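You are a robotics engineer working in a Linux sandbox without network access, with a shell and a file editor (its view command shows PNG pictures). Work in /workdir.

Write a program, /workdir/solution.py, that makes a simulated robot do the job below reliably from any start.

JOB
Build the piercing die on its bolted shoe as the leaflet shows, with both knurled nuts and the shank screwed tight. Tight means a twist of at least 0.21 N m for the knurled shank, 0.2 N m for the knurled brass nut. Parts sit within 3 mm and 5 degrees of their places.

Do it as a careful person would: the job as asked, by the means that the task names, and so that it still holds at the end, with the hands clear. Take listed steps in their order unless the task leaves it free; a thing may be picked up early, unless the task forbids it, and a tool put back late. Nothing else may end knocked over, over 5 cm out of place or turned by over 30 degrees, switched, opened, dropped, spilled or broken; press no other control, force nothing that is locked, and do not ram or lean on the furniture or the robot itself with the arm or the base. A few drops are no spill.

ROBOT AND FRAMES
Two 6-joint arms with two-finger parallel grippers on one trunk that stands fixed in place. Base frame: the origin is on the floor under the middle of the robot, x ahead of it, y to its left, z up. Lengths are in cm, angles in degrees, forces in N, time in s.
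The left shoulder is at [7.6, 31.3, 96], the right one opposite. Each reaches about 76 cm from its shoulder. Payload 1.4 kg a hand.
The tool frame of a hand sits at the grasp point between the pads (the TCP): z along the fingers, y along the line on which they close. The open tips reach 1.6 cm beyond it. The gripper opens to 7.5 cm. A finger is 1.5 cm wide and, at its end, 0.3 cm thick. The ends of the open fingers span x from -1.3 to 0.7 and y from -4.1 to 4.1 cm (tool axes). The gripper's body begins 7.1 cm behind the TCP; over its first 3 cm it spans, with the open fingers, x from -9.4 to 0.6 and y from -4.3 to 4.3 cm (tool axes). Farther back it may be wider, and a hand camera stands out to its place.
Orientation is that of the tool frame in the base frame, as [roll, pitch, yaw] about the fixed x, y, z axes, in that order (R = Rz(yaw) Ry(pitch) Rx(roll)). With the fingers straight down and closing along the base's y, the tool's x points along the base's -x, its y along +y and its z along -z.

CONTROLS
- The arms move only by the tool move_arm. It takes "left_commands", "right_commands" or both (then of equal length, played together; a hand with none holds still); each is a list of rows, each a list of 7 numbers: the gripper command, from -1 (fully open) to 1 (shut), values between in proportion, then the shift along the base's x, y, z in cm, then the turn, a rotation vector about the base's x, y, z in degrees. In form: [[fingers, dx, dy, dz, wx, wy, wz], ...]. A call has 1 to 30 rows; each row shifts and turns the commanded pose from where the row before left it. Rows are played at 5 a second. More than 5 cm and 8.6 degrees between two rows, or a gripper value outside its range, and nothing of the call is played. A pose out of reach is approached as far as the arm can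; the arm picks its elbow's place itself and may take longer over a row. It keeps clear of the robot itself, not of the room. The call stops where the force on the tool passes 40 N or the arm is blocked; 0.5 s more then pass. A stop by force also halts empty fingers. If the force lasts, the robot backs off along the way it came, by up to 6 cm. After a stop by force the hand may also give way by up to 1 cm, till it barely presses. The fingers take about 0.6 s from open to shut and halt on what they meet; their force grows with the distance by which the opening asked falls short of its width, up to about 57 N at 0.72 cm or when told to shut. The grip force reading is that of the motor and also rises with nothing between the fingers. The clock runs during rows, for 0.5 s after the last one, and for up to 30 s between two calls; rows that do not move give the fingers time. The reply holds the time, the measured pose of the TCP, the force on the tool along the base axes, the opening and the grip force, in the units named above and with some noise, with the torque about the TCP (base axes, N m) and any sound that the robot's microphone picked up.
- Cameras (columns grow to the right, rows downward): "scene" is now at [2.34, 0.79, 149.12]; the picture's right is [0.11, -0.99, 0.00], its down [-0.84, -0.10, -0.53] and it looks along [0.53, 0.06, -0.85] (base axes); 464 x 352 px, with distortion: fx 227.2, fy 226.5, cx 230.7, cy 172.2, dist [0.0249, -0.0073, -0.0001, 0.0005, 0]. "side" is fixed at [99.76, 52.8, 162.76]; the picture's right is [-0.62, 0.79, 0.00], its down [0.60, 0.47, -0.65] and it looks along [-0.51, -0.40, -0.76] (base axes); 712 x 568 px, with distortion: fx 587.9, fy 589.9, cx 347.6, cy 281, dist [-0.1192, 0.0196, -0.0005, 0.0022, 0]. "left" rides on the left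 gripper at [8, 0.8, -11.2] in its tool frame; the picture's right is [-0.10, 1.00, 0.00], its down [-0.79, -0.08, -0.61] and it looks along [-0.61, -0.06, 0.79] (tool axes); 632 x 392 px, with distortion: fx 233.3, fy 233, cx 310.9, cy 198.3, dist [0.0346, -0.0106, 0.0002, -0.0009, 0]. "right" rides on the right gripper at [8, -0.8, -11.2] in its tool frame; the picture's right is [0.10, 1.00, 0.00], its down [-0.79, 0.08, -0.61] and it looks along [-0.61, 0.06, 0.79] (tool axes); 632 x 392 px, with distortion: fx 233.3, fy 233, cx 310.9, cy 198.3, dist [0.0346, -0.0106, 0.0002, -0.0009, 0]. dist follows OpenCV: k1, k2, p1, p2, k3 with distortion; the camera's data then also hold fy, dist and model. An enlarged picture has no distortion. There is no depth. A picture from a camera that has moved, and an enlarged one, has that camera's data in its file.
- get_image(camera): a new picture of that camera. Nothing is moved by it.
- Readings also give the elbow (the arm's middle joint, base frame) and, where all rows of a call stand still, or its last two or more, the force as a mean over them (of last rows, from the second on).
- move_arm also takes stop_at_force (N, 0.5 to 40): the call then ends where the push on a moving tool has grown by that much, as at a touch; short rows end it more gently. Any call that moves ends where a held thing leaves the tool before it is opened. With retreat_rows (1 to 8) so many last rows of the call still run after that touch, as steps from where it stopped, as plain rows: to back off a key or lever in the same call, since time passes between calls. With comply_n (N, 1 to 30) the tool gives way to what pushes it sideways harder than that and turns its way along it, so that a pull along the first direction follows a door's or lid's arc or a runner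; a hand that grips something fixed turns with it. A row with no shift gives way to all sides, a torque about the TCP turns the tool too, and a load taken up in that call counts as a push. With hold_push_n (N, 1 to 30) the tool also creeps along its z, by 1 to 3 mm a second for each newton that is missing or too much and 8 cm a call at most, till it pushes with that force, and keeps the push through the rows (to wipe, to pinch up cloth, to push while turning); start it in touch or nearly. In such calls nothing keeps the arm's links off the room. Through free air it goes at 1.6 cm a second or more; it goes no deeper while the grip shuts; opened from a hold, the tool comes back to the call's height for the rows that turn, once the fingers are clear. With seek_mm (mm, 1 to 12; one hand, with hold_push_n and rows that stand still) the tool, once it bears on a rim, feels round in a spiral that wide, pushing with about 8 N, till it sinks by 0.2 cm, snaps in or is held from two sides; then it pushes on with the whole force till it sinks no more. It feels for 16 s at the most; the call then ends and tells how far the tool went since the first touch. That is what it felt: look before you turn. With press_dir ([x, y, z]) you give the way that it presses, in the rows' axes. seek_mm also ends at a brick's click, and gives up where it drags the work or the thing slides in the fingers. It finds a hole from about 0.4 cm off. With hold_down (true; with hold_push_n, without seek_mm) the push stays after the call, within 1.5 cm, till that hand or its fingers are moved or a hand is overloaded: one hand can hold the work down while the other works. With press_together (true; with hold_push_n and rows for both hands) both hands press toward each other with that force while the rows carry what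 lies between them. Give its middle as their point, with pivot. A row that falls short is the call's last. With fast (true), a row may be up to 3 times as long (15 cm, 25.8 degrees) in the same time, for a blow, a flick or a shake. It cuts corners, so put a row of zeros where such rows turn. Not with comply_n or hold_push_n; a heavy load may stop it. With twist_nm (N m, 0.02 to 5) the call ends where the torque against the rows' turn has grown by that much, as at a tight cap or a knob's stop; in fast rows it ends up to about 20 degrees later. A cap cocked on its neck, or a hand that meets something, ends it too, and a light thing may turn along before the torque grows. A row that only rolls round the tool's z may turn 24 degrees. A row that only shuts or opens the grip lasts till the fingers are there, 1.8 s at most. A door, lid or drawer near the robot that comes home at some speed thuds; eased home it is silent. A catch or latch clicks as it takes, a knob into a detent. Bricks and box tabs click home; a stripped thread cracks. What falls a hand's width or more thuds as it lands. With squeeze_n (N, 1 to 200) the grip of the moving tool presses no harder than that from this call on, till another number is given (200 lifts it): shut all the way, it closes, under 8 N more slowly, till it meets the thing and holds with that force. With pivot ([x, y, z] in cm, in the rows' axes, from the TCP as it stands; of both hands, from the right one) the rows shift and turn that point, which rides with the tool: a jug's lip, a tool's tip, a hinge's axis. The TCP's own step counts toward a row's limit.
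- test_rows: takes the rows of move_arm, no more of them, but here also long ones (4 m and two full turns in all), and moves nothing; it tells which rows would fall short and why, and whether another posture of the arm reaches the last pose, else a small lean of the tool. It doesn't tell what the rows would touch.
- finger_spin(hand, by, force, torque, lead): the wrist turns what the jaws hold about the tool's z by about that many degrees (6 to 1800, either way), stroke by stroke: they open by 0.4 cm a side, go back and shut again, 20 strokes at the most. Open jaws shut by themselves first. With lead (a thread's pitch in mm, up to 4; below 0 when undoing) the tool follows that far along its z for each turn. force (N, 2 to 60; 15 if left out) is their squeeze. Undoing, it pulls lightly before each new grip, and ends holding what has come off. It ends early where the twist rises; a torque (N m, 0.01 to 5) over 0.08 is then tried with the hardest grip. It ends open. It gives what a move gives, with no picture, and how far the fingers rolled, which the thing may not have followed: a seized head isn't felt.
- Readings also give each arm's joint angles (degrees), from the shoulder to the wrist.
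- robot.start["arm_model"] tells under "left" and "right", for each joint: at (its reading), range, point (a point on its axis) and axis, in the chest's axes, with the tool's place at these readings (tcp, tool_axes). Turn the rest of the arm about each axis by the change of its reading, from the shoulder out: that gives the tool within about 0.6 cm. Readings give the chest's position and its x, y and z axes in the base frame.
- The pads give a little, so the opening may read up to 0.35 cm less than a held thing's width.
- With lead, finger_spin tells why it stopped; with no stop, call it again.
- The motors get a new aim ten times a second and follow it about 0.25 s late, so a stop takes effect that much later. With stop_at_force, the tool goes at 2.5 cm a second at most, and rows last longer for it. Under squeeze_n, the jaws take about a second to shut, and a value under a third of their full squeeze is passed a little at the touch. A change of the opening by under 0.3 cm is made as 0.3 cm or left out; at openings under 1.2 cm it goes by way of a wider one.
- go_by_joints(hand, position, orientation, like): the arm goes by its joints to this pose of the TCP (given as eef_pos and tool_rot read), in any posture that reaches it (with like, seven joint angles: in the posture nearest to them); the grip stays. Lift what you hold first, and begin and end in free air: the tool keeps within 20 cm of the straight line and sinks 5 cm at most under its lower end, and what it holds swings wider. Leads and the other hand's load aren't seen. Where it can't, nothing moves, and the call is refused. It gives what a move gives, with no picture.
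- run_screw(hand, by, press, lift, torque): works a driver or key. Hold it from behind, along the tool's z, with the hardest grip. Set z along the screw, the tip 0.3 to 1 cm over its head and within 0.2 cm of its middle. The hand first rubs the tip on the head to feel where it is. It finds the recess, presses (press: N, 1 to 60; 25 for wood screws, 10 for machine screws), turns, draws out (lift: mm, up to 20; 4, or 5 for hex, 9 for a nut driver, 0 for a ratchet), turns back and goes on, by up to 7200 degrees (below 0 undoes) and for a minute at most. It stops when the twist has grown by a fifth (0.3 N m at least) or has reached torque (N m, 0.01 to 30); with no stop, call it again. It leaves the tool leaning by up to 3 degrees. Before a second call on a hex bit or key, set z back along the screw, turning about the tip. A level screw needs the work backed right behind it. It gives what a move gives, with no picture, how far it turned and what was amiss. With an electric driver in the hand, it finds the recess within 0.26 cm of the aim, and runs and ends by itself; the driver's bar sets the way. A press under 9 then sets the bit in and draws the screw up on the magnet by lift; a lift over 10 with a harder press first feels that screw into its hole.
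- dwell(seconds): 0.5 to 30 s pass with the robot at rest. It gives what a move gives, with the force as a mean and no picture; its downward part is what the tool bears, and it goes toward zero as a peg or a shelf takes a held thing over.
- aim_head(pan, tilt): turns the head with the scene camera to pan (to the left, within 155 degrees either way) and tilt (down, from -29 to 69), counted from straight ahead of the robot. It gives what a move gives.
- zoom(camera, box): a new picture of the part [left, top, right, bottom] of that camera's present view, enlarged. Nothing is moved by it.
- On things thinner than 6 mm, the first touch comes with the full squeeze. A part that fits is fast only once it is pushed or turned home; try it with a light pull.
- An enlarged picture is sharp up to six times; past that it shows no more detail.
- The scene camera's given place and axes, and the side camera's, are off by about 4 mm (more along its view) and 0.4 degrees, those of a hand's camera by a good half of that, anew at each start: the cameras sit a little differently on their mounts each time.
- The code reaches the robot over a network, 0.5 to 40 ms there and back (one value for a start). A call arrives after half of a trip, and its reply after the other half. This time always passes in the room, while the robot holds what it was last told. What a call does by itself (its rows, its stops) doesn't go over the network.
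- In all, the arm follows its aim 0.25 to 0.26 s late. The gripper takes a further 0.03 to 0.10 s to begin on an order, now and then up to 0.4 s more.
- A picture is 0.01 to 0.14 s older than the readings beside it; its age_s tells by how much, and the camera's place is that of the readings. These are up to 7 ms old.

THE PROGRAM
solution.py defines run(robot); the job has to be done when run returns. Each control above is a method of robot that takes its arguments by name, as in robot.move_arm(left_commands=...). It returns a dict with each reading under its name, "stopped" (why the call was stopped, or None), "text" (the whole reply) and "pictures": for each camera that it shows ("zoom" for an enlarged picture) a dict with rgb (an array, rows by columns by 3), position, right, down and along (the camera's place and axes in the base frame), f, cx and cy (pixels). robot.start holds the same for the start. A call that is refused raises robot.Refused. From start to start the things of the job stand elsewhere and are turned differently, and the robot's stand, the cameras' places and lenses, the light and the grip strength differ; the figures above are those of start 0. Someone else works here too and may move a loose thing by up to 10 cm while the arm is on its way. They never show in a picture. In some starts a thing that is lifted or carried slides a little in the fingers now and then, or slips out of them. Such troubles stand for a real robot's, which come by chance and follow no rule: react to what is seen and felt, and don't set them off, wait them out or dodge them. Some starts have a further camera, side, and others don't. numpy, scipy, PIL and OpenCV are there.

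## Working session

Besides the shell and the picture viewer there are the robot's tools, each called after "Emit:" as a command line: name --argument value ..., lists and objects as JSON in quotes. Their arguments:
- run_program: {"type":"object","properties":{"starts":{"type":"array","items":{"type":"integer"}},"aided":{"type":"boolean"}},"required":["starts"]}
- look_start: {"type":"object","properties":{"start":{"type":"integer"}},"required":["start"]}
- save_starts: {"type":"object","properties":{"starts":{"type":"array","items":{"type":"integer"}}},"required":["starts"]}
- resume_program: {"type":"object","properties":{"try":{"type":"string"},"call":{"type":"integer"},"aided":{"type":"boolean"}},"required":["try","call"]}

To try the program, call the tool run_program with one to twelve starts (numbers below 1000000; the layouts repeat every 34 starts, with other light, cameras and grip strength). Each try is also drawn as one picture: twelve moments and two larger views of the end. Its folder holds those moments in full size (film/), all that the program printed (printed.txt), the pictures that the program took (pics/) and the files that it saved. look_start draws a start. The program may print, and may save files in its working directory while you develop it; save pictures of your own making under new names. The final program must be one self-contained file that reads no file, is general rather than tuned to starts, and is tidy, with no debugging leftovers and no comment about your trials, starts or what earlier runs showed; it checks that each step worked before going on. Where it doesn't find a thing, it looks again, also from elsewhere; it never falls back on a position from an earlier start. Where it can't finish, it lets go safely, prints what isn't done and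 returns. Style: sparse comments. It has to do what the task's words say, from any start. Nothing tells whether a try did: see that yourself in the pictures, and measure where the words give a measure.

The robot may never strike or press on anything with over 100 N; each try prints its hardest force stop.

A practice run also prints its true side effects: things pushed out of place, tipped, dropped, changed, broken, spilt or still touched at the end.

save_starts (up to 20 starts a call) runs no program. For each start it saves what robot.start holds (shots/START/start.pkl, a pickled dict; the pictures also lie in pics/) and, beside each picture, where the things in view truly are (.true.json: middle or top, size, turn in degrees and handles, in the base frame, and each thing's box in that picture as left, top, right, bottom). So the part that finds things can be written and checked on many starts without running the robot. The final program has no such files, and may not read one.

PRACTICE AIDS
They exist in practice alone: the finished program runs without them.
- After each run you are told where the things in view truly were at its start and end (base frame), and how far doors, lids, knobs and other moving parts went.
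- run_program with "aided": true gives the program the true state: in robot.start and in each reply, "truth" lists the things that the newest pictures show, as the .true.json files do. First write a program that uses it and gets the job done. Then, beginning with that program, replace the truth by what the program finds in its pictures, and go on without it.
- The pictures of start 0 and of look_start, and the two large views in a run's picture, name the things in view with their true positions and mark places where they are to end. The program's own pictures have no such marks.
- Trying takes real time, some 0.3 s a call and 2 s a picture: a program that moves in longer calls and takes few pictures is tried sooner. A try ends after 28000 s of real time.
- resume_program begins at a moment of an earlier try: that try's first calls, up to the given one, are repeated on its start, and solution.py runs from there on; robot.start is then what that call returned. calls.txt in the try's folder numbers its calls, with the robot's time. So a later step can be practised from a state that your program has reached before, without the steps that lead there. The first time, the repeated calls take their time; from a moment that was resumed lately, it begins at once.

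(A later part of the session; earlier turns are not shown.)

View /workdir/runs/019_start9/film.png

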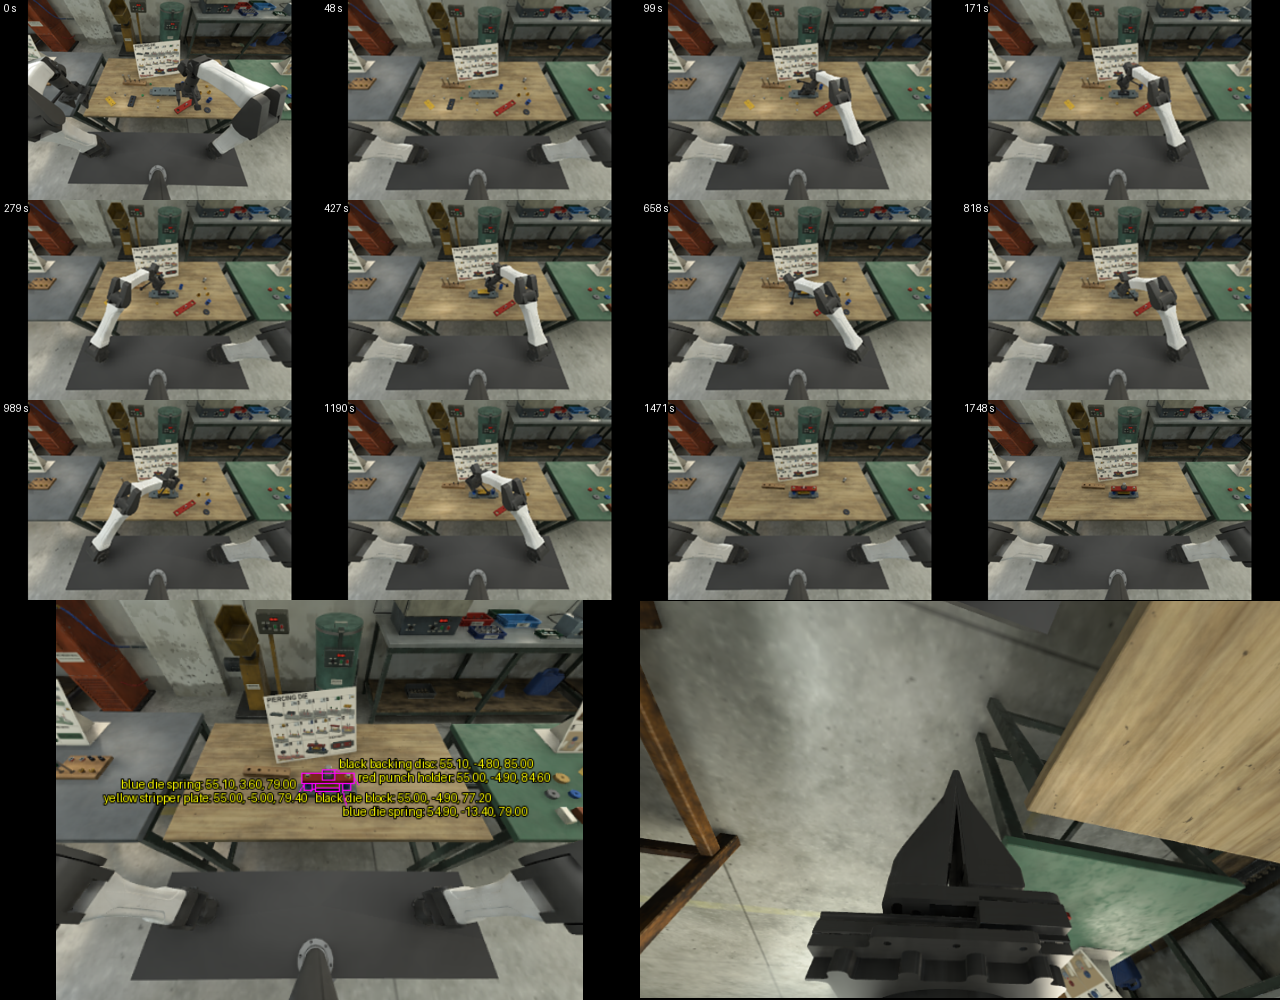

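```bash
cd /workdir && awk '$1>=465 && $1<=560' runs/019_start9/log.txt | cut -c1-250 | sed 's/right joints allow.*//' | head -190
```

```text
465 650       move [-1  0  0 -1  1  0] lag [ 0.1  -0.11 -0.06  0.44  0.03  0.08] bias [-0.09  0.   -0.   -0.21 -0.01 -0.01] play [0.14 1.14 0.34 0.39 0.4  0.31] e 60 shift [-0.03  0.02 -0.25 -0.04  0.19 -0.16] 
466 651       move [ 1  0 -1  1 -1  0] lag [ 0.23 -0.   -0.66  0.53 -0.09 -0.11] bias [-0.19  0.    0.14 -0.26  0.02 -0.  ] play [0.16 1.14 0.34 0.4  0.41 0.31] e 60 shift [-0.05 -0.01 -0.25  0.01  0.14 -0.15] 
467 651   check nut 0.71 [-0.01 -0.02  0.13  0.27  0.12  0.  ] hand [ 0.13 -0.21 -0.05 -0.07 -0.11 -0.06]
468 655       move [ 1 -1  1 -1 -1 -1] lag [ 0.21 -0.15 -0.09 -0.3   0.12 -0.29] bias [-0.1   0.    0.07 -0.13  0.01 -0.  ] play [0.16 1.14 0.34 0.4  0.41 0.31] e 89 shift [-0.05 -0.01 -0.25  0.01  0.14 -0.15] 
468 655   stroke 17 0 firm torque 0.05 2.34 53.1 [ 0.21 -0.15 -0.09 -0.3   0.12 -0.29]
469 656       move [ 1  1 -1  1 -1 -1] lag [ 0.23  0.   -0.51  0.18 -0.48 -0.41] bias [-0.05  0.    0.04 -0.07  0.   -0.  ] play [0.16 1.14 0.34 0.4  0.41 0.31] e 87 shift [-0.05 -0.01 -0.25  0.01  0.14 -0.15] 
469 656   stroke 17 10 firm torque 0.07 2.34 53.6 [ 0.23  0.   -0.51  0.18 -0.48 -0.41]
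470 658       move [ 1  1 -1  1 -1 -1] lag [ 0.03 -0.13 -0.18 -0.13 -0.29 -0.03] bias [-0.03  0.    0.02 -0.04  0.   -0.  ] play [0.16 1.14 0.34 0.4  0.41 0.31] e 60 shift [-0.05 -0.01 -0.25  0.01  0.14 -0.15] 
470 658   stroke 17 20 firm torque 0.00 2.34 53.4 [ 0.03 -0.13 -0.18 -0.13 -0.29 -0.03]
471 660       move [-1  1 -1  1  1  1] lag [ 0.01 -0.33 -0.16  0.04 -0.16 -0.17] bias [-0.01  0.    0.01 -0.02  0.   -0.  ] play [0.16 1.14 0.34 0.4  0.41 0.31] e 59 shift [-0.05 -0.01 -0.25  0.01  0.14 -0.15] 
472 661       move [-1  0  0 -1  1  1] lag [ 0.03  0.06  0.14  0.1  -0.2  -0.29] bias [-0.03  0.    0.01 -0.08  0.14  0.19] play [0.16 1.14 0.34 0.4  0.41 0.31] e 59 shift [-0.05 -0.02 -0.26 -0.01  0.11 -0.2 ] 
473 661   check nut 0.69 [-0.01 -0.02  0.1   0.33  0.06 -0.  ] hand [-0.11  0.03 -0.05 -0.24  0.11  0.18]
474 665       move [ 1 -1  1 -1 -1 -1] lag [ 0.15 -0.14  0.22 -0.13 -0.63 -0.05] bias [-0.02  0.    0.   -0.04  0.07  0.1 ] play [0.16 1.14 0.34 0.4  0.41 0.31] e 89 shift [-0.05 -0.02 -0.26 -0.01  0.11 -0.2 ] 
474 665   stroke 18 0 firm torque 0.01 2.37 53.6 [ 0.15 -0.14  0.22 -0.13 -0.63 -0.05]
475 666       move [ 1  1 -1  1 -1 -1] lag [ 0.14  0.23 -0.46  0.46 -0.46 -0.12] bias [-0.01  0.    0.   -0.02  0.04  0.05] play [0.16 1.14 0.34 0.4  0.41 0.31] e 87 shift [-0.05 -0.02 -0.26 -0.01  0.11 -0.2 ] 
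475 666   stroke 18 10 firm torque 0.02 2.37 53.2 [ 0.14  0.23 -0.46  0.46 -0.46 -0.12]
476 668       move [ 1  1 -1  1 -1 -1] lag [ 0.09  0.14  0.02 -0.29 -0.18  0.16] bias [-0.    0.    0.   -0.01  0.02  0.03] play [0.16 1.14 0.34 0.4  0.41 0.31] e 60 shift [-0.05 -0.02 -0.26 -0.01  0.11 -0.2 ] 
476 668   stroke 18 20 firm torque -0.03 2.37 53.5 [ 0.09  0.14  0.02 -0.29 -0.18  0.16]
477 670       move [-1  1 -1  1  1  1] lag [-0.01 -0.24 -0.16  0.03  0.1  -0.05] bias [-0.    0.    0.   -0.01  0.01  0.01] play [0.16 1.14 0.34 0.4  0.41 0.31] e 59 shift [-0.05 -0.02 -0.26 -0.01  0.11 -0.2 ] 
478 670       move [-1  0  0  0  1  1] lag [ 0.01  0.08  0.22 -0.15 -0.12 -0.08] bias [-0.01  0.    0.   -0.01  0.1   0.07] play [0.16 1.14 0.34 0.4  0.41 0.31] e 59 shift [-0.05 -0.02 -0.26 -0.02  0.1  -0.21] 
479 670   check nut 0.69 [-0.01 -0.01  0.06  0.33  0.24  0.  ] hand [ 0.02  0.02  0.01 -0.06 -0.13 -0.01]
480 674       move [ 1 -1  1 -1 -1 -1] lag [ 0.13  0.11  0.03 -0.   -0.44 -0.13] bias [-0.    0.    0.   -0.    0.05  0.03] play [0.16 1.14 0.34 0.4  0.41 0.31] e 89 shift [-0.05 -0.02 -0.26 -0.02  0.1  -0.21] 
480 674   stroke 19 0 firm torque 0.02 2.36 53.0 [ 0.13  0.11  0.03 -0.   -0.44 -0.13]
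481 676       move [ 1  1 -1  1 -1 -1] lag [ 0.16  0.32 -0.33  0.25 -0.47 -0.15] bias [-0.    0.    0.   -0.    0.03  0.02] play [0.16 1.14 0.34 0.4  0.41 0.31] e 87 shift [-0.05 -0.02 -0.26 -0.02  0.1  -0.21] 
481 676   stroke 19 10 firm torque 0.03 2.36 53.4 [ 0.16  0.32 -0.33  0.25 -0.47 -0.15]
482 677       move [ 1  1 -1  1 -1 -1] lag [ 0.05  0.4  -0.31  0.07 -0.21 -0.02] bias [-0.    0.    0.   -0.    0.01  0.01] play [0.16 1.14 0.34 0.4  0.41 0.31] e 61 shift [-0.05 -0.02 -0.26 -0.02  0.1  -0.21] 
482 677   stroke 19 20 firm torque 0.00 2.36 53.5 [ 0.05  0.4  -0.31  0.07 -0.21 -0.02]
483 679       move [-1  1 -1  1  1  1] lag [ 0.12 -0.05 -0.53  0.39 -0.11 -0.18] bias [-0.    0.    0.   -0.    0.01  0.  ] play [0.16 1.14 0.34 0.4  0.41 0.31] e 59 shift [-0.05 -0.02 -0.26 -0.02  0.1  -0.21] 
484 680       move [-1  0  0 -1  1  0] lag [-0.01 -0.16  0.81 -0.08 -0.02 -0.51] bias [ 0.02  0.   -0.24 -0.07  0.01  0.36] play [0.16 1.14 0.34 0.4  0.41 0.31] e 59 shift [-0.01 -0.01 -0.27 -0.06  0.11 -0.28] [ 0  0 -1  0  0  1]
485 680   check nut 0.72 [ 0.   -0.01  0.01  0.09 -0.13  0.  ] hand [-0.11 -0.04  0.03 -0.14  0.17  0.08]
486 684       move [ 1 -1  1 -1 -1 -1] lag [ 0.14  0.13 -0.44  0.44 -0.5   0.19] bias [ 0.01  0.   -0.12 -0.04  0.    0.19] play [0.16 1.14 0.34 0.4  0.41 0.31] e 89 shift [-0.01 -0.01 -0.27 -0.06  0.11 -0.28] 
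486 684   stroke 20 0 firm torque -0.03 2.31 52.5 [ 0.14  0.13 -0.44  0.44 -0.5   0.19]
487 686       move [ 1  1 -1  1 -1 -1] lag [ 0.25  0.26 -0.51  0.6  -1.35 -2.16] bias [ 0.    0.   -0.06 -0.02  0.    0.1 ] play [0.16 1.14 0.34 0.4  0.41 0.31] e 87 shift [-0.01 -0.01 -0.27 -0.06  0.11 -0.28] 
487 686   stroke 20 10 firm torque 0.38 2.37 53.0 [ 0.25  0.26 -0.51  0.6  -1.35 -2.16]
488 687       move [ 1  1 -1  1 -1 -1] lag [ 0.23  0.29 -0.38  0.48 -0.66 -1.83] bias [ 0.    0.   -0.03 -0.01  0.    0.05] play [0.16 1.14 0.34 0.4  0.41 0.31] e 61 shift [-0.01 -0.01 -0.27 -0.06  0.11 -0.28] 
488 687   stroke 20 20 firm torque 0.32 2.38 53.2 [ 0.23  0.29 -0.38  0.48 -0.66 -1.83]
489 689       move [-1  1 -1  1  1  1] lag [-0.05 -0.17 -0.47  0.18 -0.29 -0.18] bias [ 0.    0.   -0.02 -0.01  0.    0.03] play [0.16 1.14 0.34 0.4  0.41 0.31] e 59 shift [-0.01 -0.01 -0.27 -0.06  0.11 -0.28] 
490 690       move [ 0  0 -1  1 -1  0] lag [-0.26  0.07 -0.35  0.11 -0.07  0.  ] bias [ 0.23  0.    0.09 -0.03  0.07  0.03] play [0.16 1.14 0.34 0.4  0.41 0.31] e 59 shift [-0.03  0.   -0.27 -0.06  0.1  -0.29] [1 0 0 0 0 0]
491 691       move [-1  0  0 -1  1  1] lag [ 0.26 -0.1   0.07 -0.11  0.13 -0.04] bias [ 0.1   0.    0.09 -0.    0.    0.04] play [0.14 1.14 0.34 0.4  0.42 0.31] e 59 shift [-0.03 -0.01 -0.27 -0.07  0.11 -0.29] 
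492 691   check nut 0.72 [-0.   -0.01  0.    0.12  0.02 -0.  ] hand [ 0.02 -0.01 -0.02 -0.14 -0.15  0.04]
493 694    >> move_arm stopped in row 7 (right hand): the held thing left the tool; the commanded pose is now the measured one | 
493 694   stroke 21 0 firm torque -9.00 0.0 40.8 [ 0.26 -0.1   0.07 -0.11  0.13 -0.04]
494 697       move [-1  1 -1  1  1  1] lag [ 0.31  1.05 -0.66  5.29  1.53 -0.34] bias [-0.17 -0.31 -0.33 -0.28 -0.09  0.12] play [0.14 1.15 0.33 0.41 0.42 0.31] e 59 shift [ 1.33  0.06 -0.11  3.24 -0.38 -2.88] 
495 698       move [ 1  0  1  1  1 -1] lag [ 0.59 -1.42  2.18  2.22  1.09 -0.96] bias [-0.2  -0.31 -0.35 -0.3  -0.1   0.13] play [0.15 1.15 0.34 0.41 0.42 0.33] e 59 shift [ 1.5   0.05 -0.14  3.48 -0.39 -3.11] [0 1 0 0 0 0]
496 698       move [ 1  0  1  1  1 -1] lag [ 0.57  0.11  1.22  3.06  1.18 -0.9 ] bias [-0.22 -0.33 -0.37 -0.32 -0.12  0.15] play [0.15 1.15 0.34 0.41 0.42 0.34] e 59 shift [ 1.61  0.03 -0.13  3.71 -0.41 -3.31] 
497 698   check nut 0.65 [ 0.02 -0.01  0.01  0.28  0.06  0.  ] hand [ 0.48 -0.33  0.02 -0.05 -0.45 -0.33]
498 701       move [ 1 -1  1 -1 -1 -1] lag [ 1.4   1.37 -2.08  3.38 -1.42  1.38] bias [-0.12 -0.17 -0.19 -0.16 -0.06  0.08] play [0.15 1.15 0.34 0.41 0.42 0.34] e 91 shift [ 1.61  0.03 -0.13  3.71 -0.41 -3.31] 
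498 701   stroke 22 0 firm torque -0.24 0.0 40.9 [ 1.4   1.37 -2.08  3.38 -1.42  1.38]
499 704       move [-1  1 -1  1  1  1] lag [ 0.94 -0.53  1.44 -6.87  0.39  0.66] bias [-0.06 -0.09 -0.1  -0.08 -0.03  0.04] play [0.15 1.15 0.34 0.41 0.42 0.34] e 58 shift [ 1.61  0.03 -0.13  3.71 -0.41 -3.31] 
500 704       move [ 1  0  0 -1  1  1] lag [ 1.03  0.21  0.75 -5.93  0.45  1.03] bias [-0.53 -0.08 -0.08  0.68 -0.24 -0.33] play [0.16 1.15 0.35 0.43 0.42 0.34] e 58 shift [ 1.55 -0.3  -0.06  3.44 -0.08 -2.4 ] [ 0  0 -1  0  0  0]
501 705       move [ 1  0  0 -1 -1  1] lag [ 0.59  0.    0.28 -3.84  1.13  0.21] bias [-0.76 -0.06 -0.04  1.09 -0.55 -0.41] play [0.16 1.15 0.35 0.44 0.4  0.34] e 57 shift [ 1.51 -0.41 -0.01  3.29  0.22 -2.11] 
502 705   check nut 0.81 [-0.01 -0.    0.01  0.02  0.06 -0.  ] hand [-0.06 -0.21 -0.03 -0.23  0.4  -0.25]
503 708       move [ 1 -1  1 -1 -1 -1] lag [-0.82  1.1  -2.84  2.17 -3.7   1.29] bias [-0.39 -0.03 -0.02  0.56 -0.28 -0.21] play [0.16 1.15 0.35 0.44 0.4  0.34] e 92 shift [ 1.51 -0.41 -0.01  3.29  0.22 -2.11] 
503 708   stroke 23 0 firm torque -0.23 0.0 39.5 [-0.82  1.1  -2.84  2.17 -3.7   1.29]
504 710       move [-1  1 -1  1  1  1] lag [-1.64 -0.78 -0.14 -7.27 -3.97  1.12] bias [-0.2  -0.02 -0.01  0.29 -0.15 -0.11] play [0.16 1.15 0.35 0.44 0.4  0.34] e 59 shift [ 1.51 -0.41 -0.01  3.29  0.22 -2.11] 
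505 711       move [-1  0 -1 -1 -1  1] lag [-1.99 -1.65 -0.42 -6.49 -3.59  1.05] bias [ 0.69  0.12  0.06  0.92  0.85 -0.46] play [0.16 1.15 0.35 0.45 0.42 0.34] e 57 shift [ 1.11 -0.04 -0.05  2.28 -0.04 -1.83] [0 1 0 0 0 0]
506 712       move [-1  0 -1 -1 -1  1] lag [-1.6   0.02 -1.3  -6.05 -3.53  1.02] bias [ 1.02  0.12  0.13  1.26  1.34 -0.63] play [0.16 1.15 0.35 0.46 0.43 0.34] e 57 shift [ 0.93  0.11 -0.    1.82 -0.19 -1.66] 
507 712   poor lock 0.41 [-0.38 -0.16  0.12 -0.08  0.31  0.72]
507 712   poor lock 0.54 [-0.35  0.5   0.18  0.51  0.55  0.69]
507 712   check nut 0.73 [-0.02 -0.    0.    0.24  0.09  0.  ] hand [-0.37  0.69  0.12  0.56  0.44  0.7 ]
508 718       move [ 1 -1  1 -1 -1 -1] lag [ 0.52  1.61 -2.45 -1.64 -3.36  0.94] bias [ 0.53  0.06  0.06  0.65  0.69 -0.33] play [0.16 1.15 0.35 0.46 0.43 0.34] e 92 shift [ 0.93  0.11 -0.    1.82 -0.19 -1.66] 
508 718   stroke 24 0 firm torque -0.16 0.0 40.4 [ 0.52  1.61 -2.45 -1.64 -3.36  0.94]
509 720       move [-1  1 -1  1  1  1] lag [-0.2   1.   -1.97 -6.26 -4.15  0.98] bias [ 0.27  0.03  0.03  0.33  0.36 -0.17] play [0.16 1.15 0.35 0.46 0.43 0.34] e 62 shift [ 0.93  0.11 -0.    1.82 -0.19 -1.66] 
510 721       move [-1  0  0 -1 -1  0] lag [-0.35 -0.06  0.67 -8.3  -3.02  0.69] bias [ 0.45  0.03  0.04  1.08  1.11 -0.4 ] play [0.16 1.14 0.35 0.46 0.44 0.34] e 61 shift [ 0.72  0.13  0.04  1.14 -0.26 -1.23] [ 0  0 -1  0  0 -1]
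511 722       move [ 0  0  0 -1 -1  0] lag [-0.61  1.55 -1.43 -6.24 -2.97  0.88] bias [ 0.67 -0.15  0.14  1.66  1.73 -0.64] play [0.16 1.13 0.35 0.47 0.45 0.33] e 62 shift [ 0.5   0.17  0.18  0.63 -0.36 -0.92] [ 1 -1  1  0  0 -1]
512 722   check nut 0.71 [ 0.01 -0.   -0.01  0.01 -0.2  -0.  ] hand [-0.18  0.13  0.05  0.18  0.2   0.25]
513 726       move [ 1 -1  1 -1 -1 -1] lag [-0.34  0.19 -1.7  -4.06 -2.95  0.87] bias [ 0.34 -0.08  0.07  0.86  0.89 -0.33] play [0.16 1.13 0.35 0.47 0.45 0.33] e 90 shift [ 0.5   0.17  0.18  0.63 -0.36 -0.92] 
513 726   stroke 25 0 firm torque -0.15 0.0 36.1 [-0.34  0.19 -1.7  -4.06 -2.95  0.87]
514 728       move [-1  1 -1  1  1  1] lag [-0.91  0.07 -2.84 -7.65 -2.89  2.21] bias [ 0.18 -0.04  0.04  0.44  0.46 -0.17] play [0.16 1.13 0.35 0.47 0.45 0.33] e 62 shift [ 0.5   0.17  0.18  0.63 -0.36 -0.92] 
515 729       move [-1  0 -1 -1 -1  1] lag [-0.95 -1.57 -2.61 -7.22 -2.4   1.83] bias [ 0.62  0.09  0.2   1.19  1.13 -0.72] play [0.16 1.13 0.35 0.48 0.45 0.34] e 61 shift [ 0.23  0.27  0.12 -0.06 -0.32 -0.39] [0 1 0 0 0 0]
516 730       move [-1  0 -1 -1 -1  1] lag [-0.92 -0.11 -3.6  -6.46 -2.2   1.75] bias [ 0.84  0.09  0.34  1.62  1.48 -1.02] play [0.16 1.12 0.35 0.48 0.46 0.34] e 60 shift [ 0.05  0.31  0.12 -0.43 -0.3  -0.08] 
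517 730   check nut 0.72 [ 0.05 -0.02 -0.01 -0.24 -0.31  0.  ] hand [-0.11  0.27  0.08  0.19  0.27  0.1 ]
518 734       move [ 1 -1  1 -1 -1 -1] lag [-0.02  0.07 -1.1  -6.38 -1.53 -0.58] bias [ 0.43  0.05  0.18  0.84  0.76 -0.53] play [0.16 1.12 0.35 0.48 0.46 0.34] e 90 shift [ 0.05  0.31  0.12 -0.43 -0.3  -0.08] 
518 734   stroke 26 0 firm torque 0.10 0.0 40.6 [-0.02  0.07 -1.1  -6.38 -1.53 -0.58]
519 736       move [-1  1 -1  1  1  1] lag [-0.47  0.59 -3.58 -7.92 -2.06  2.22] bias [ 0.22  0.02  0.09  0.43  0.39 -0.27] play [0.16 1.12 0.35 0.48 0.46 0.34] e 63 shift [ 0.05  0.31  0.12 -0.43 -0.3  -0.08] 
520 737       move [ 0  0 -1 -1 -1  1] lag [-0.52  0.01 -3.45 -7.46 -1.5   1.63] bias [ 0.45  0.02  0.26  1.13  0.77 -0.71] play [0.16 1.12 0.35 0.49 0.46 0.34] e 62 shift [-0.15  0.33  0.13 -0.9  -0.2   0.34] [1 0 0 0 0 0]
521 738       move [-1  0 -1 -1 -1  1] lag [-0.49 -0.08 -3.24 -7.48 -1.18  1.6 ] bias [ 0.58  0.02  0.41  1.65  0.97 -1.01] play [0.16 1.12 0.36 0.5  0.46 0.34] e 62 shift [-0.3   0.32  0.13 -1.25 -0.09  0.66] 
522 738   check nut 0.85 [ 0.06 -0.02  0.    0.13 -0.37 -0.  ] hand [-0.22  0.13 -0.06  0.11  0.33  0.36]
523 742       move [ 1 -1  1 -1 -1 -1] lag [-0.23 -0.19 -1.   -6.81 -0.88 -0.86] bias [ 0.3   0.01  0.21  0.85  0.5  -0.52] play [0.16 1.12 0.36 0.5  0.46 0.34] e 90 shift [-0.3   0.32  0.13 -1.25 -0.09  0.66] 
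523 742   stroke 27 0 firm torque 0.15 0.0 36.3 [-0.23 -0.19 -1.   -6.81 -0.88 -0.86]
524 744       move [-1  1 -1  1  1  1] lag [-0.42  0.52 -4.1  -7.75 -2.12  2.02] bias [ 0.15  0.01  0.11  0.44  0.26 -0.27] play [0.16 1.12 0.36 0.5  0.46 0.34] e 63 shift [-0.3   0.32  0.13 -1.25 -0.09  0.66] 
525 745       move [ 0  0 -1 -1 -1  1] lag [-0.62 -0.13 -3.66 -7.47 -1.19  1.6 ] bias [ 0.42  0.01  0.29  1.13  0.56 -0.7 ] play [0.16 1.12 0.36 0.5  0.46 0.35] e 62 shift [-0.49  0.34  0.13 -1.69  0.04  1.05] [1 0 0 0 0 0]
526 746       move [-1  0 -1 -1  0  1] lag [-0.74  0.04 -3.91 -7.04 -0.87  1.57] bias [ 0.62  0.01  0.46  1.65  0.72 -1.  ] play [0.16 1.12 0.36 0.51 0.46 0.35] e 62 shift [-0.64  0.34  0.11 -2.03  0.18  1.37] [0 0 0 0 1 0]
527 746   check nut 0.80 [ 0.06 -0.02  0.    0.13 -0.34 -0.  ] hand [-0.09  0.12  0.02 -0.06  0.06  0.16]
528 749       move [ 1 -1  1 -1 -1 -1] lag [-0.17 -0.21 -0.83 -7.28 -0.37 -1.5 ] bias [ 0.32  0.    0.24  0.85  0.37 -0.52] play [0.16 1.12 0.36 0.51 0.46 0.35] e 90 shift [-0.64  0.34  0.11 -2.03  0.18  1.37] 
528 749   stroke 28 0 firm torque 0.26 0.0 37.5 [-0.17 -0.21 -0.83 -7.28 -0.37 -1.5 ]
529 751       move [-1  1 -1  1  1  1] lag [-0.24  0.44 -3.93 -8.07 -1.94  1.96] bias [ 0.17  0.    0.12  0.44  0.19 -0.27] play [0.16 1.12 0.36 0.51 0.46 0.35] e 63 shift [-0.64  0.34  0.11 -2.03  0.18  1.37] 
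530 752       move [ 0  0 -1 -1 -1  1] lag [-0.29  0.21 -4.35 -6.89 -1.86  1.72] bias [ 0.3   0.    0.32  1.08  0.67 -0.73] play [0.16 1.11 0.36 0.51 0.46 0.35] e 63 shift [-0.82  0.33  0.1  -2.44  0.24  1.78] [1 0 0 0 0 0]
531 754       move [ 0  0 -1 -1 -1  1] lag [-0.3   1.39 -4.73 -6.43 -1.3   1.64] bias [ 0.4  -0.13  0.55  1.66  0.94 -1.1 ] play [0.16 1.11 0.37 0.52 0.47 0.35] e 63 shift [-0.97  0.31  0.18 -2.72  0.32  2.08] [ 1 -1  0  0  0  0]
532 754   check nut 0.83 [ 0.06 -0.02  0.    0.11 -0.3  -0.  ] hand [-0.09  0.13  0.07  0.24  0.35  0.17]
533 757       move [ 1 -1  1 -1 -1 -1] lag [-0.5  -0.81  0.02 -8.16  0.4  -2.25] bias [ 0.2  -0.07  0.28  0.86  0.48 -0.57] play [0.16 1.11 0.37 0.52 0.47 0.35] e 89 shift [-0.97  0.31  0.18 -2.72  0.32  2.08] 
533 757   stroke 29 0 firm torque 0.39 0.0 39.0 [-0.5  -0.81  0.02 -8.16  0.4  -2.25]
534 759       move [-1  1 -1  1  1  1] lag [-0.35  0.63 -4.55 -7.35 -1.87  1.88] bias [ 0.11 -0.03  0.15  0.44  0.25 -0.29] play [0.16 1.11 0.37 0.52 0.47 0.35] e 64 shift [-0.97  0.31  0.18 -2.72  0.32  2.08] 
535 760       move [ 0  0 -1 -1 -1  1] lag [-0.5   1.39 -4.59 -6.32 -1.42  1.63] bias [ 0.35 -0.18  0.41  1.19  0.68 -0.81] play [0.16 1.1  0.37 0.53 0.47 0.36] e 64 shift [-1.18  0.31  0.27 -3.09  0.39  2.44] [ 1 -1  0  0  0  0]
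536 761       move [ 0  0 -1 -1 -1  1] lag [-0.03  0.04 -4.27 -6.52 -1.33  1.4 ] bias [ 0.36 -0.19  0.56  1.6   0.87 -1.03] play [0.16 1.09 0.37 0.53 0.47 0.36] e 64 shift [-1.27  0.28  0.26 -3.32  0.46  2.68] 
537 761   check nut 0.83 [ 0.05 -0.02 -0.    0.12 -0.36 -0.  ] hand [-0.18  0.21  0.08  0.2   0.27  0.18]
538 764       move [ 1 -1  1 -1 -1 -1] lag [-0.58 -0.49  0.55 -8.77 -0.   -2.17] bias [ 0.18 -0.1   0.29  0.82  0.45 -0.53] play [0.16 1.09 0.37 0.53 0.47 0.36] e 88 shift [-1.27  0.28  0.26 -3.32  0.46  2.68] 
538 764   stroke 30 0 firm torque 0.38 0.0 36.6 [-0.58 -0.49  0.55 -8.77 -0.   -2.17]
539 766       move [-1  1 -1  1  1  1] lag [-0.32  0.9  -4.44 -6.96 -2.42  2.05] bias [ 0.09 -0.05  0.15  0.42  0.23 -0.27] play [0.16 1.09 0.37 0.53 0.47 0.36] e 63 shift [-1.27  0.28  0.26 -3.32  0.46  2.68] 
540 767       move [ 0  0 -1 -1 -1  1] lag [-0.32  1.42 -4.41 -6.18 -2.5   1.66] bias [ 0.26 -0.2   0.39  1.13  0.97 -0.79] play [0.16 1.09 0.38 0.54 0.48 0.36] e 64 shift [-1.46  0.28  0.34 -3.7   0.43  3.04] [ 1 -1  0  0  0  0]
541 768       move [ 0  0 -1 -1 -1  1] lag [-0.28  0.1  -4.16 -6.46 -2.02  1.34] bias [ 0.35 -0.2   0.57  1.6   1.31 -1.05] play [0.16 1.08 0.38 0.54 0.48 0.36] e 64 shift [-1.58  0.26  0.34 -4.    0.47  3.29] [1 0 0 0 0 0]
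542 768   check nut 0.67 [ 0.01 -0.   -0.01 -0.1   0.03  0.  ] hand [-0.12  0.14  0.08  0.2   0.26  0.31]
543 772       move [ 1 -1  1 -1 -1 -1] lag [-0.93 -0.9   1.02 -8.99  0.77 -2.62] bias [ 0.18 -0.1   0.29  0.83  0.67 -0.54] play [0.16 1.08 0.38 0.54 0.48 0.36] e 88 shift [-1.58  0.26  0.34 -4.    0.47  3.29] 
543 772   stroke 31 0 firm torque 0.46 0.0 38.3 [-0.93 -0.9   1.02 -8.99  0.77 -2.62]
544 774       move [-1  1 -1  1  1  1] lag [-0.54  1.35 -5.91 -5.12 -2.11  2.35] bias [ 0.09 -0.05  0.15  0.43  0.35 -0.28] play [0.16 1.08 0.38 0.54 0.48 0.36] e 65 shift [-1.58  0.26  0.34 -4.    0.47  3.29] 
545 775       move [ 0  0 -1 -1 -1  1] lag [-0.45  1.52 -4.88 -5.38 -2.    1.46] bias [ 0.33 -0.23  0.46  1.15  0.99 -0.77] play [0.16 1.07 0.38 0.55 0.48 0.36] e 66 shift [-1.78  0.26  0.41 -4.37  0.48  3.64] [ 1 -1  0  0  0  0]
546 776       move [-1  0 -1 -1 -1  1] lag [-0.59 -0.01 -4.09 -6.12 -1.56  1.13] bias [ 0.49 -0.23  0.65  1.63  1.27 -1.  ] play [0.16 1.07 0.38 0.55 0.49 0.36] e 66 shift [-1.9   0.25  0.4  -4.67  0.56  3.87] 
547 776   check nut 0.78 [ 0.05 -0.02  0.    0.09 -0.32  0.  ] hand [-0.2   0.24  0.08  0.19  0.32  0.13]
548 780       move [ 1 -1  1 -1 -1 -1] lag [-1.16 -1.14  1.6  -9.76  0.87 -2.83] bias [ 0.25 -0.12  0.34  0.84  0.65 -0.52] play [0.16 1.07 0.38 0.55 0.49 0.36] e 87 shift [-1.9   0.25  0.4  -4.67  0.56  3.87] 
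548 780   stroke 32 0 firm torque 0.49 0.0 39.0 [-1.16 -1.14  1.6  -9.76  0.87 -2.83]
549 782       move [-1  1 -1  1  1  1] lag [-0.61  1.38 -6.17 -4.88 -2.49  2.45] bias [ 0.13 -0.06  0.17  0.43  0.34 -0.27] play [0.16 1.07 0.38 0.55 0.49 0.36] e 65 shift [-1.9   0.25  0.4  -4.67  0.56  3.87] 
550 783       move [ 0  0 -1 -1 -1  1] lag [-0.36  1.31 -4.77 -5.49 -2.49  1.45] bias [ 0.33 -0.21  0.46  1.13  1.11 -0.74] play [0.16 1.07 0.39 0.56 0.49 0.37] e 65 shift [-2.08  0.24  0.46 -5.03  0.53  4.2 ] [ 1 -1  0  0  0  0]
551 784       move [-1  0 -1 -1 -1  1] lag [-0.68  0.12 -4.57 -5.57 -1.74  1.28] bias [ 0.53 -0.21  0.67  1.59  1.43 -1.  ] play [0.17 1.06 0.39 0.56 0.49 0.37] e 66 shift [-2.21  0.24  0.45 -5.31  0.59  4.43] 
552 784   check nut 0.80 [ 0.05 -0.02  0.    0.09 -0.35 -0.  ] hand [-0.2   0.18  0.07  0.18  0.36  0.14]
553 787       move [ 1 -1  1 -1 -1 -1] lag [ -1.25  -1.67   2.73 -11.15   0.98  -3.16] bias [ 0.27 -0.11  0.34  0.82  0.73 -0.52] play [0.17 1.06 0.39 0.56 0.49 0.37] e 86 shift [-2.21  0.24  0.45 -5.31  0.59  4.43] 
553 787   stroke 33 0 firm torque 0.55 0.0 40.7 [ -1.25  -1.67   2.73 -11.15   0.98  -3.16]
554 789       move [-1  1 -1  1  1  1] lag [-0.72  0.7  -4.78 -6.39 -2.28  2.46] bias [ 0.14 -0.06  0.18  0.42  0.38 -0.27] play [0.17 1.06 0.39 0.56 0.49 0.37] e 64 shift [-2.21  0.24  0.45 -5.31  0.59  4.43] 
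555 791    >> move_arm stopped in row 3 (right hand): the arm was blocked (hand on something outside); the commanded pose is now the measured one | 
556 791   check nut 0.79 [-0.01  0.01 -0.01  0.05  0.36  0.  ] hand [-0.34 -0.09 -0.09 -0.39  0.82  0.21]
557 794       move [ 1 -1  1 -1 -1 -1] lag [-1.02 -1.23  1.53 -9.74 -0.   -1.81] bias [ 0.07 -0.03  0.09  0.22  0.19 -0.14] play [0.17 1.06 0.39 0.56 0.49 0.37] e 87 shift [-2.21  0.24  0.45 -5.31  0.59  4.43] 
557 794   stroke 34 0 firm torque 0.32 0.0 40.3 [-1.02 -1.23  1.53 -9.74 -0.   -1.81]
558 797       move [-1  1 -1  1  1  1] lag [-0.77 -0.55 -2.1  -9.24 -2.6   2.23] bias [ 0.5   0.15  0.58  0.66  0.35 -0.31] play [0.17 1.06 0.39 0.55 0.49 0.37] e 61 shift [ -4.67   0.1    0.94 -10.25   1.39  10.01] 
559 798       move [-1  0 -1 -1 -1  1] lag [-0.81 -0.01 -4.54 -5.62 -1.82  1.55] bias [ 0.6   0.22  0.72  0.79  0.4  -0.35] play [0.17 1.06 0.4  0.57 0.51 0.37] e 61 shift [ -5.23   0.06   0.95 -11.2    1.58  11.02] 
560 800       move [-1  0 -1 -1 -1  1] lag [-0.73 -1.57 -3.67 -6.38 -1.86  1.47] bias [ 0.68  0.32  0.85  0.89  0.43 -0.39] play [0.17 1.05 0.4  0.58 0.52 0.37] e 60 shift [ -5.64   0.03   0.88 -12.03   1.75  11.85] [0 1 0 0 0 0]
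```

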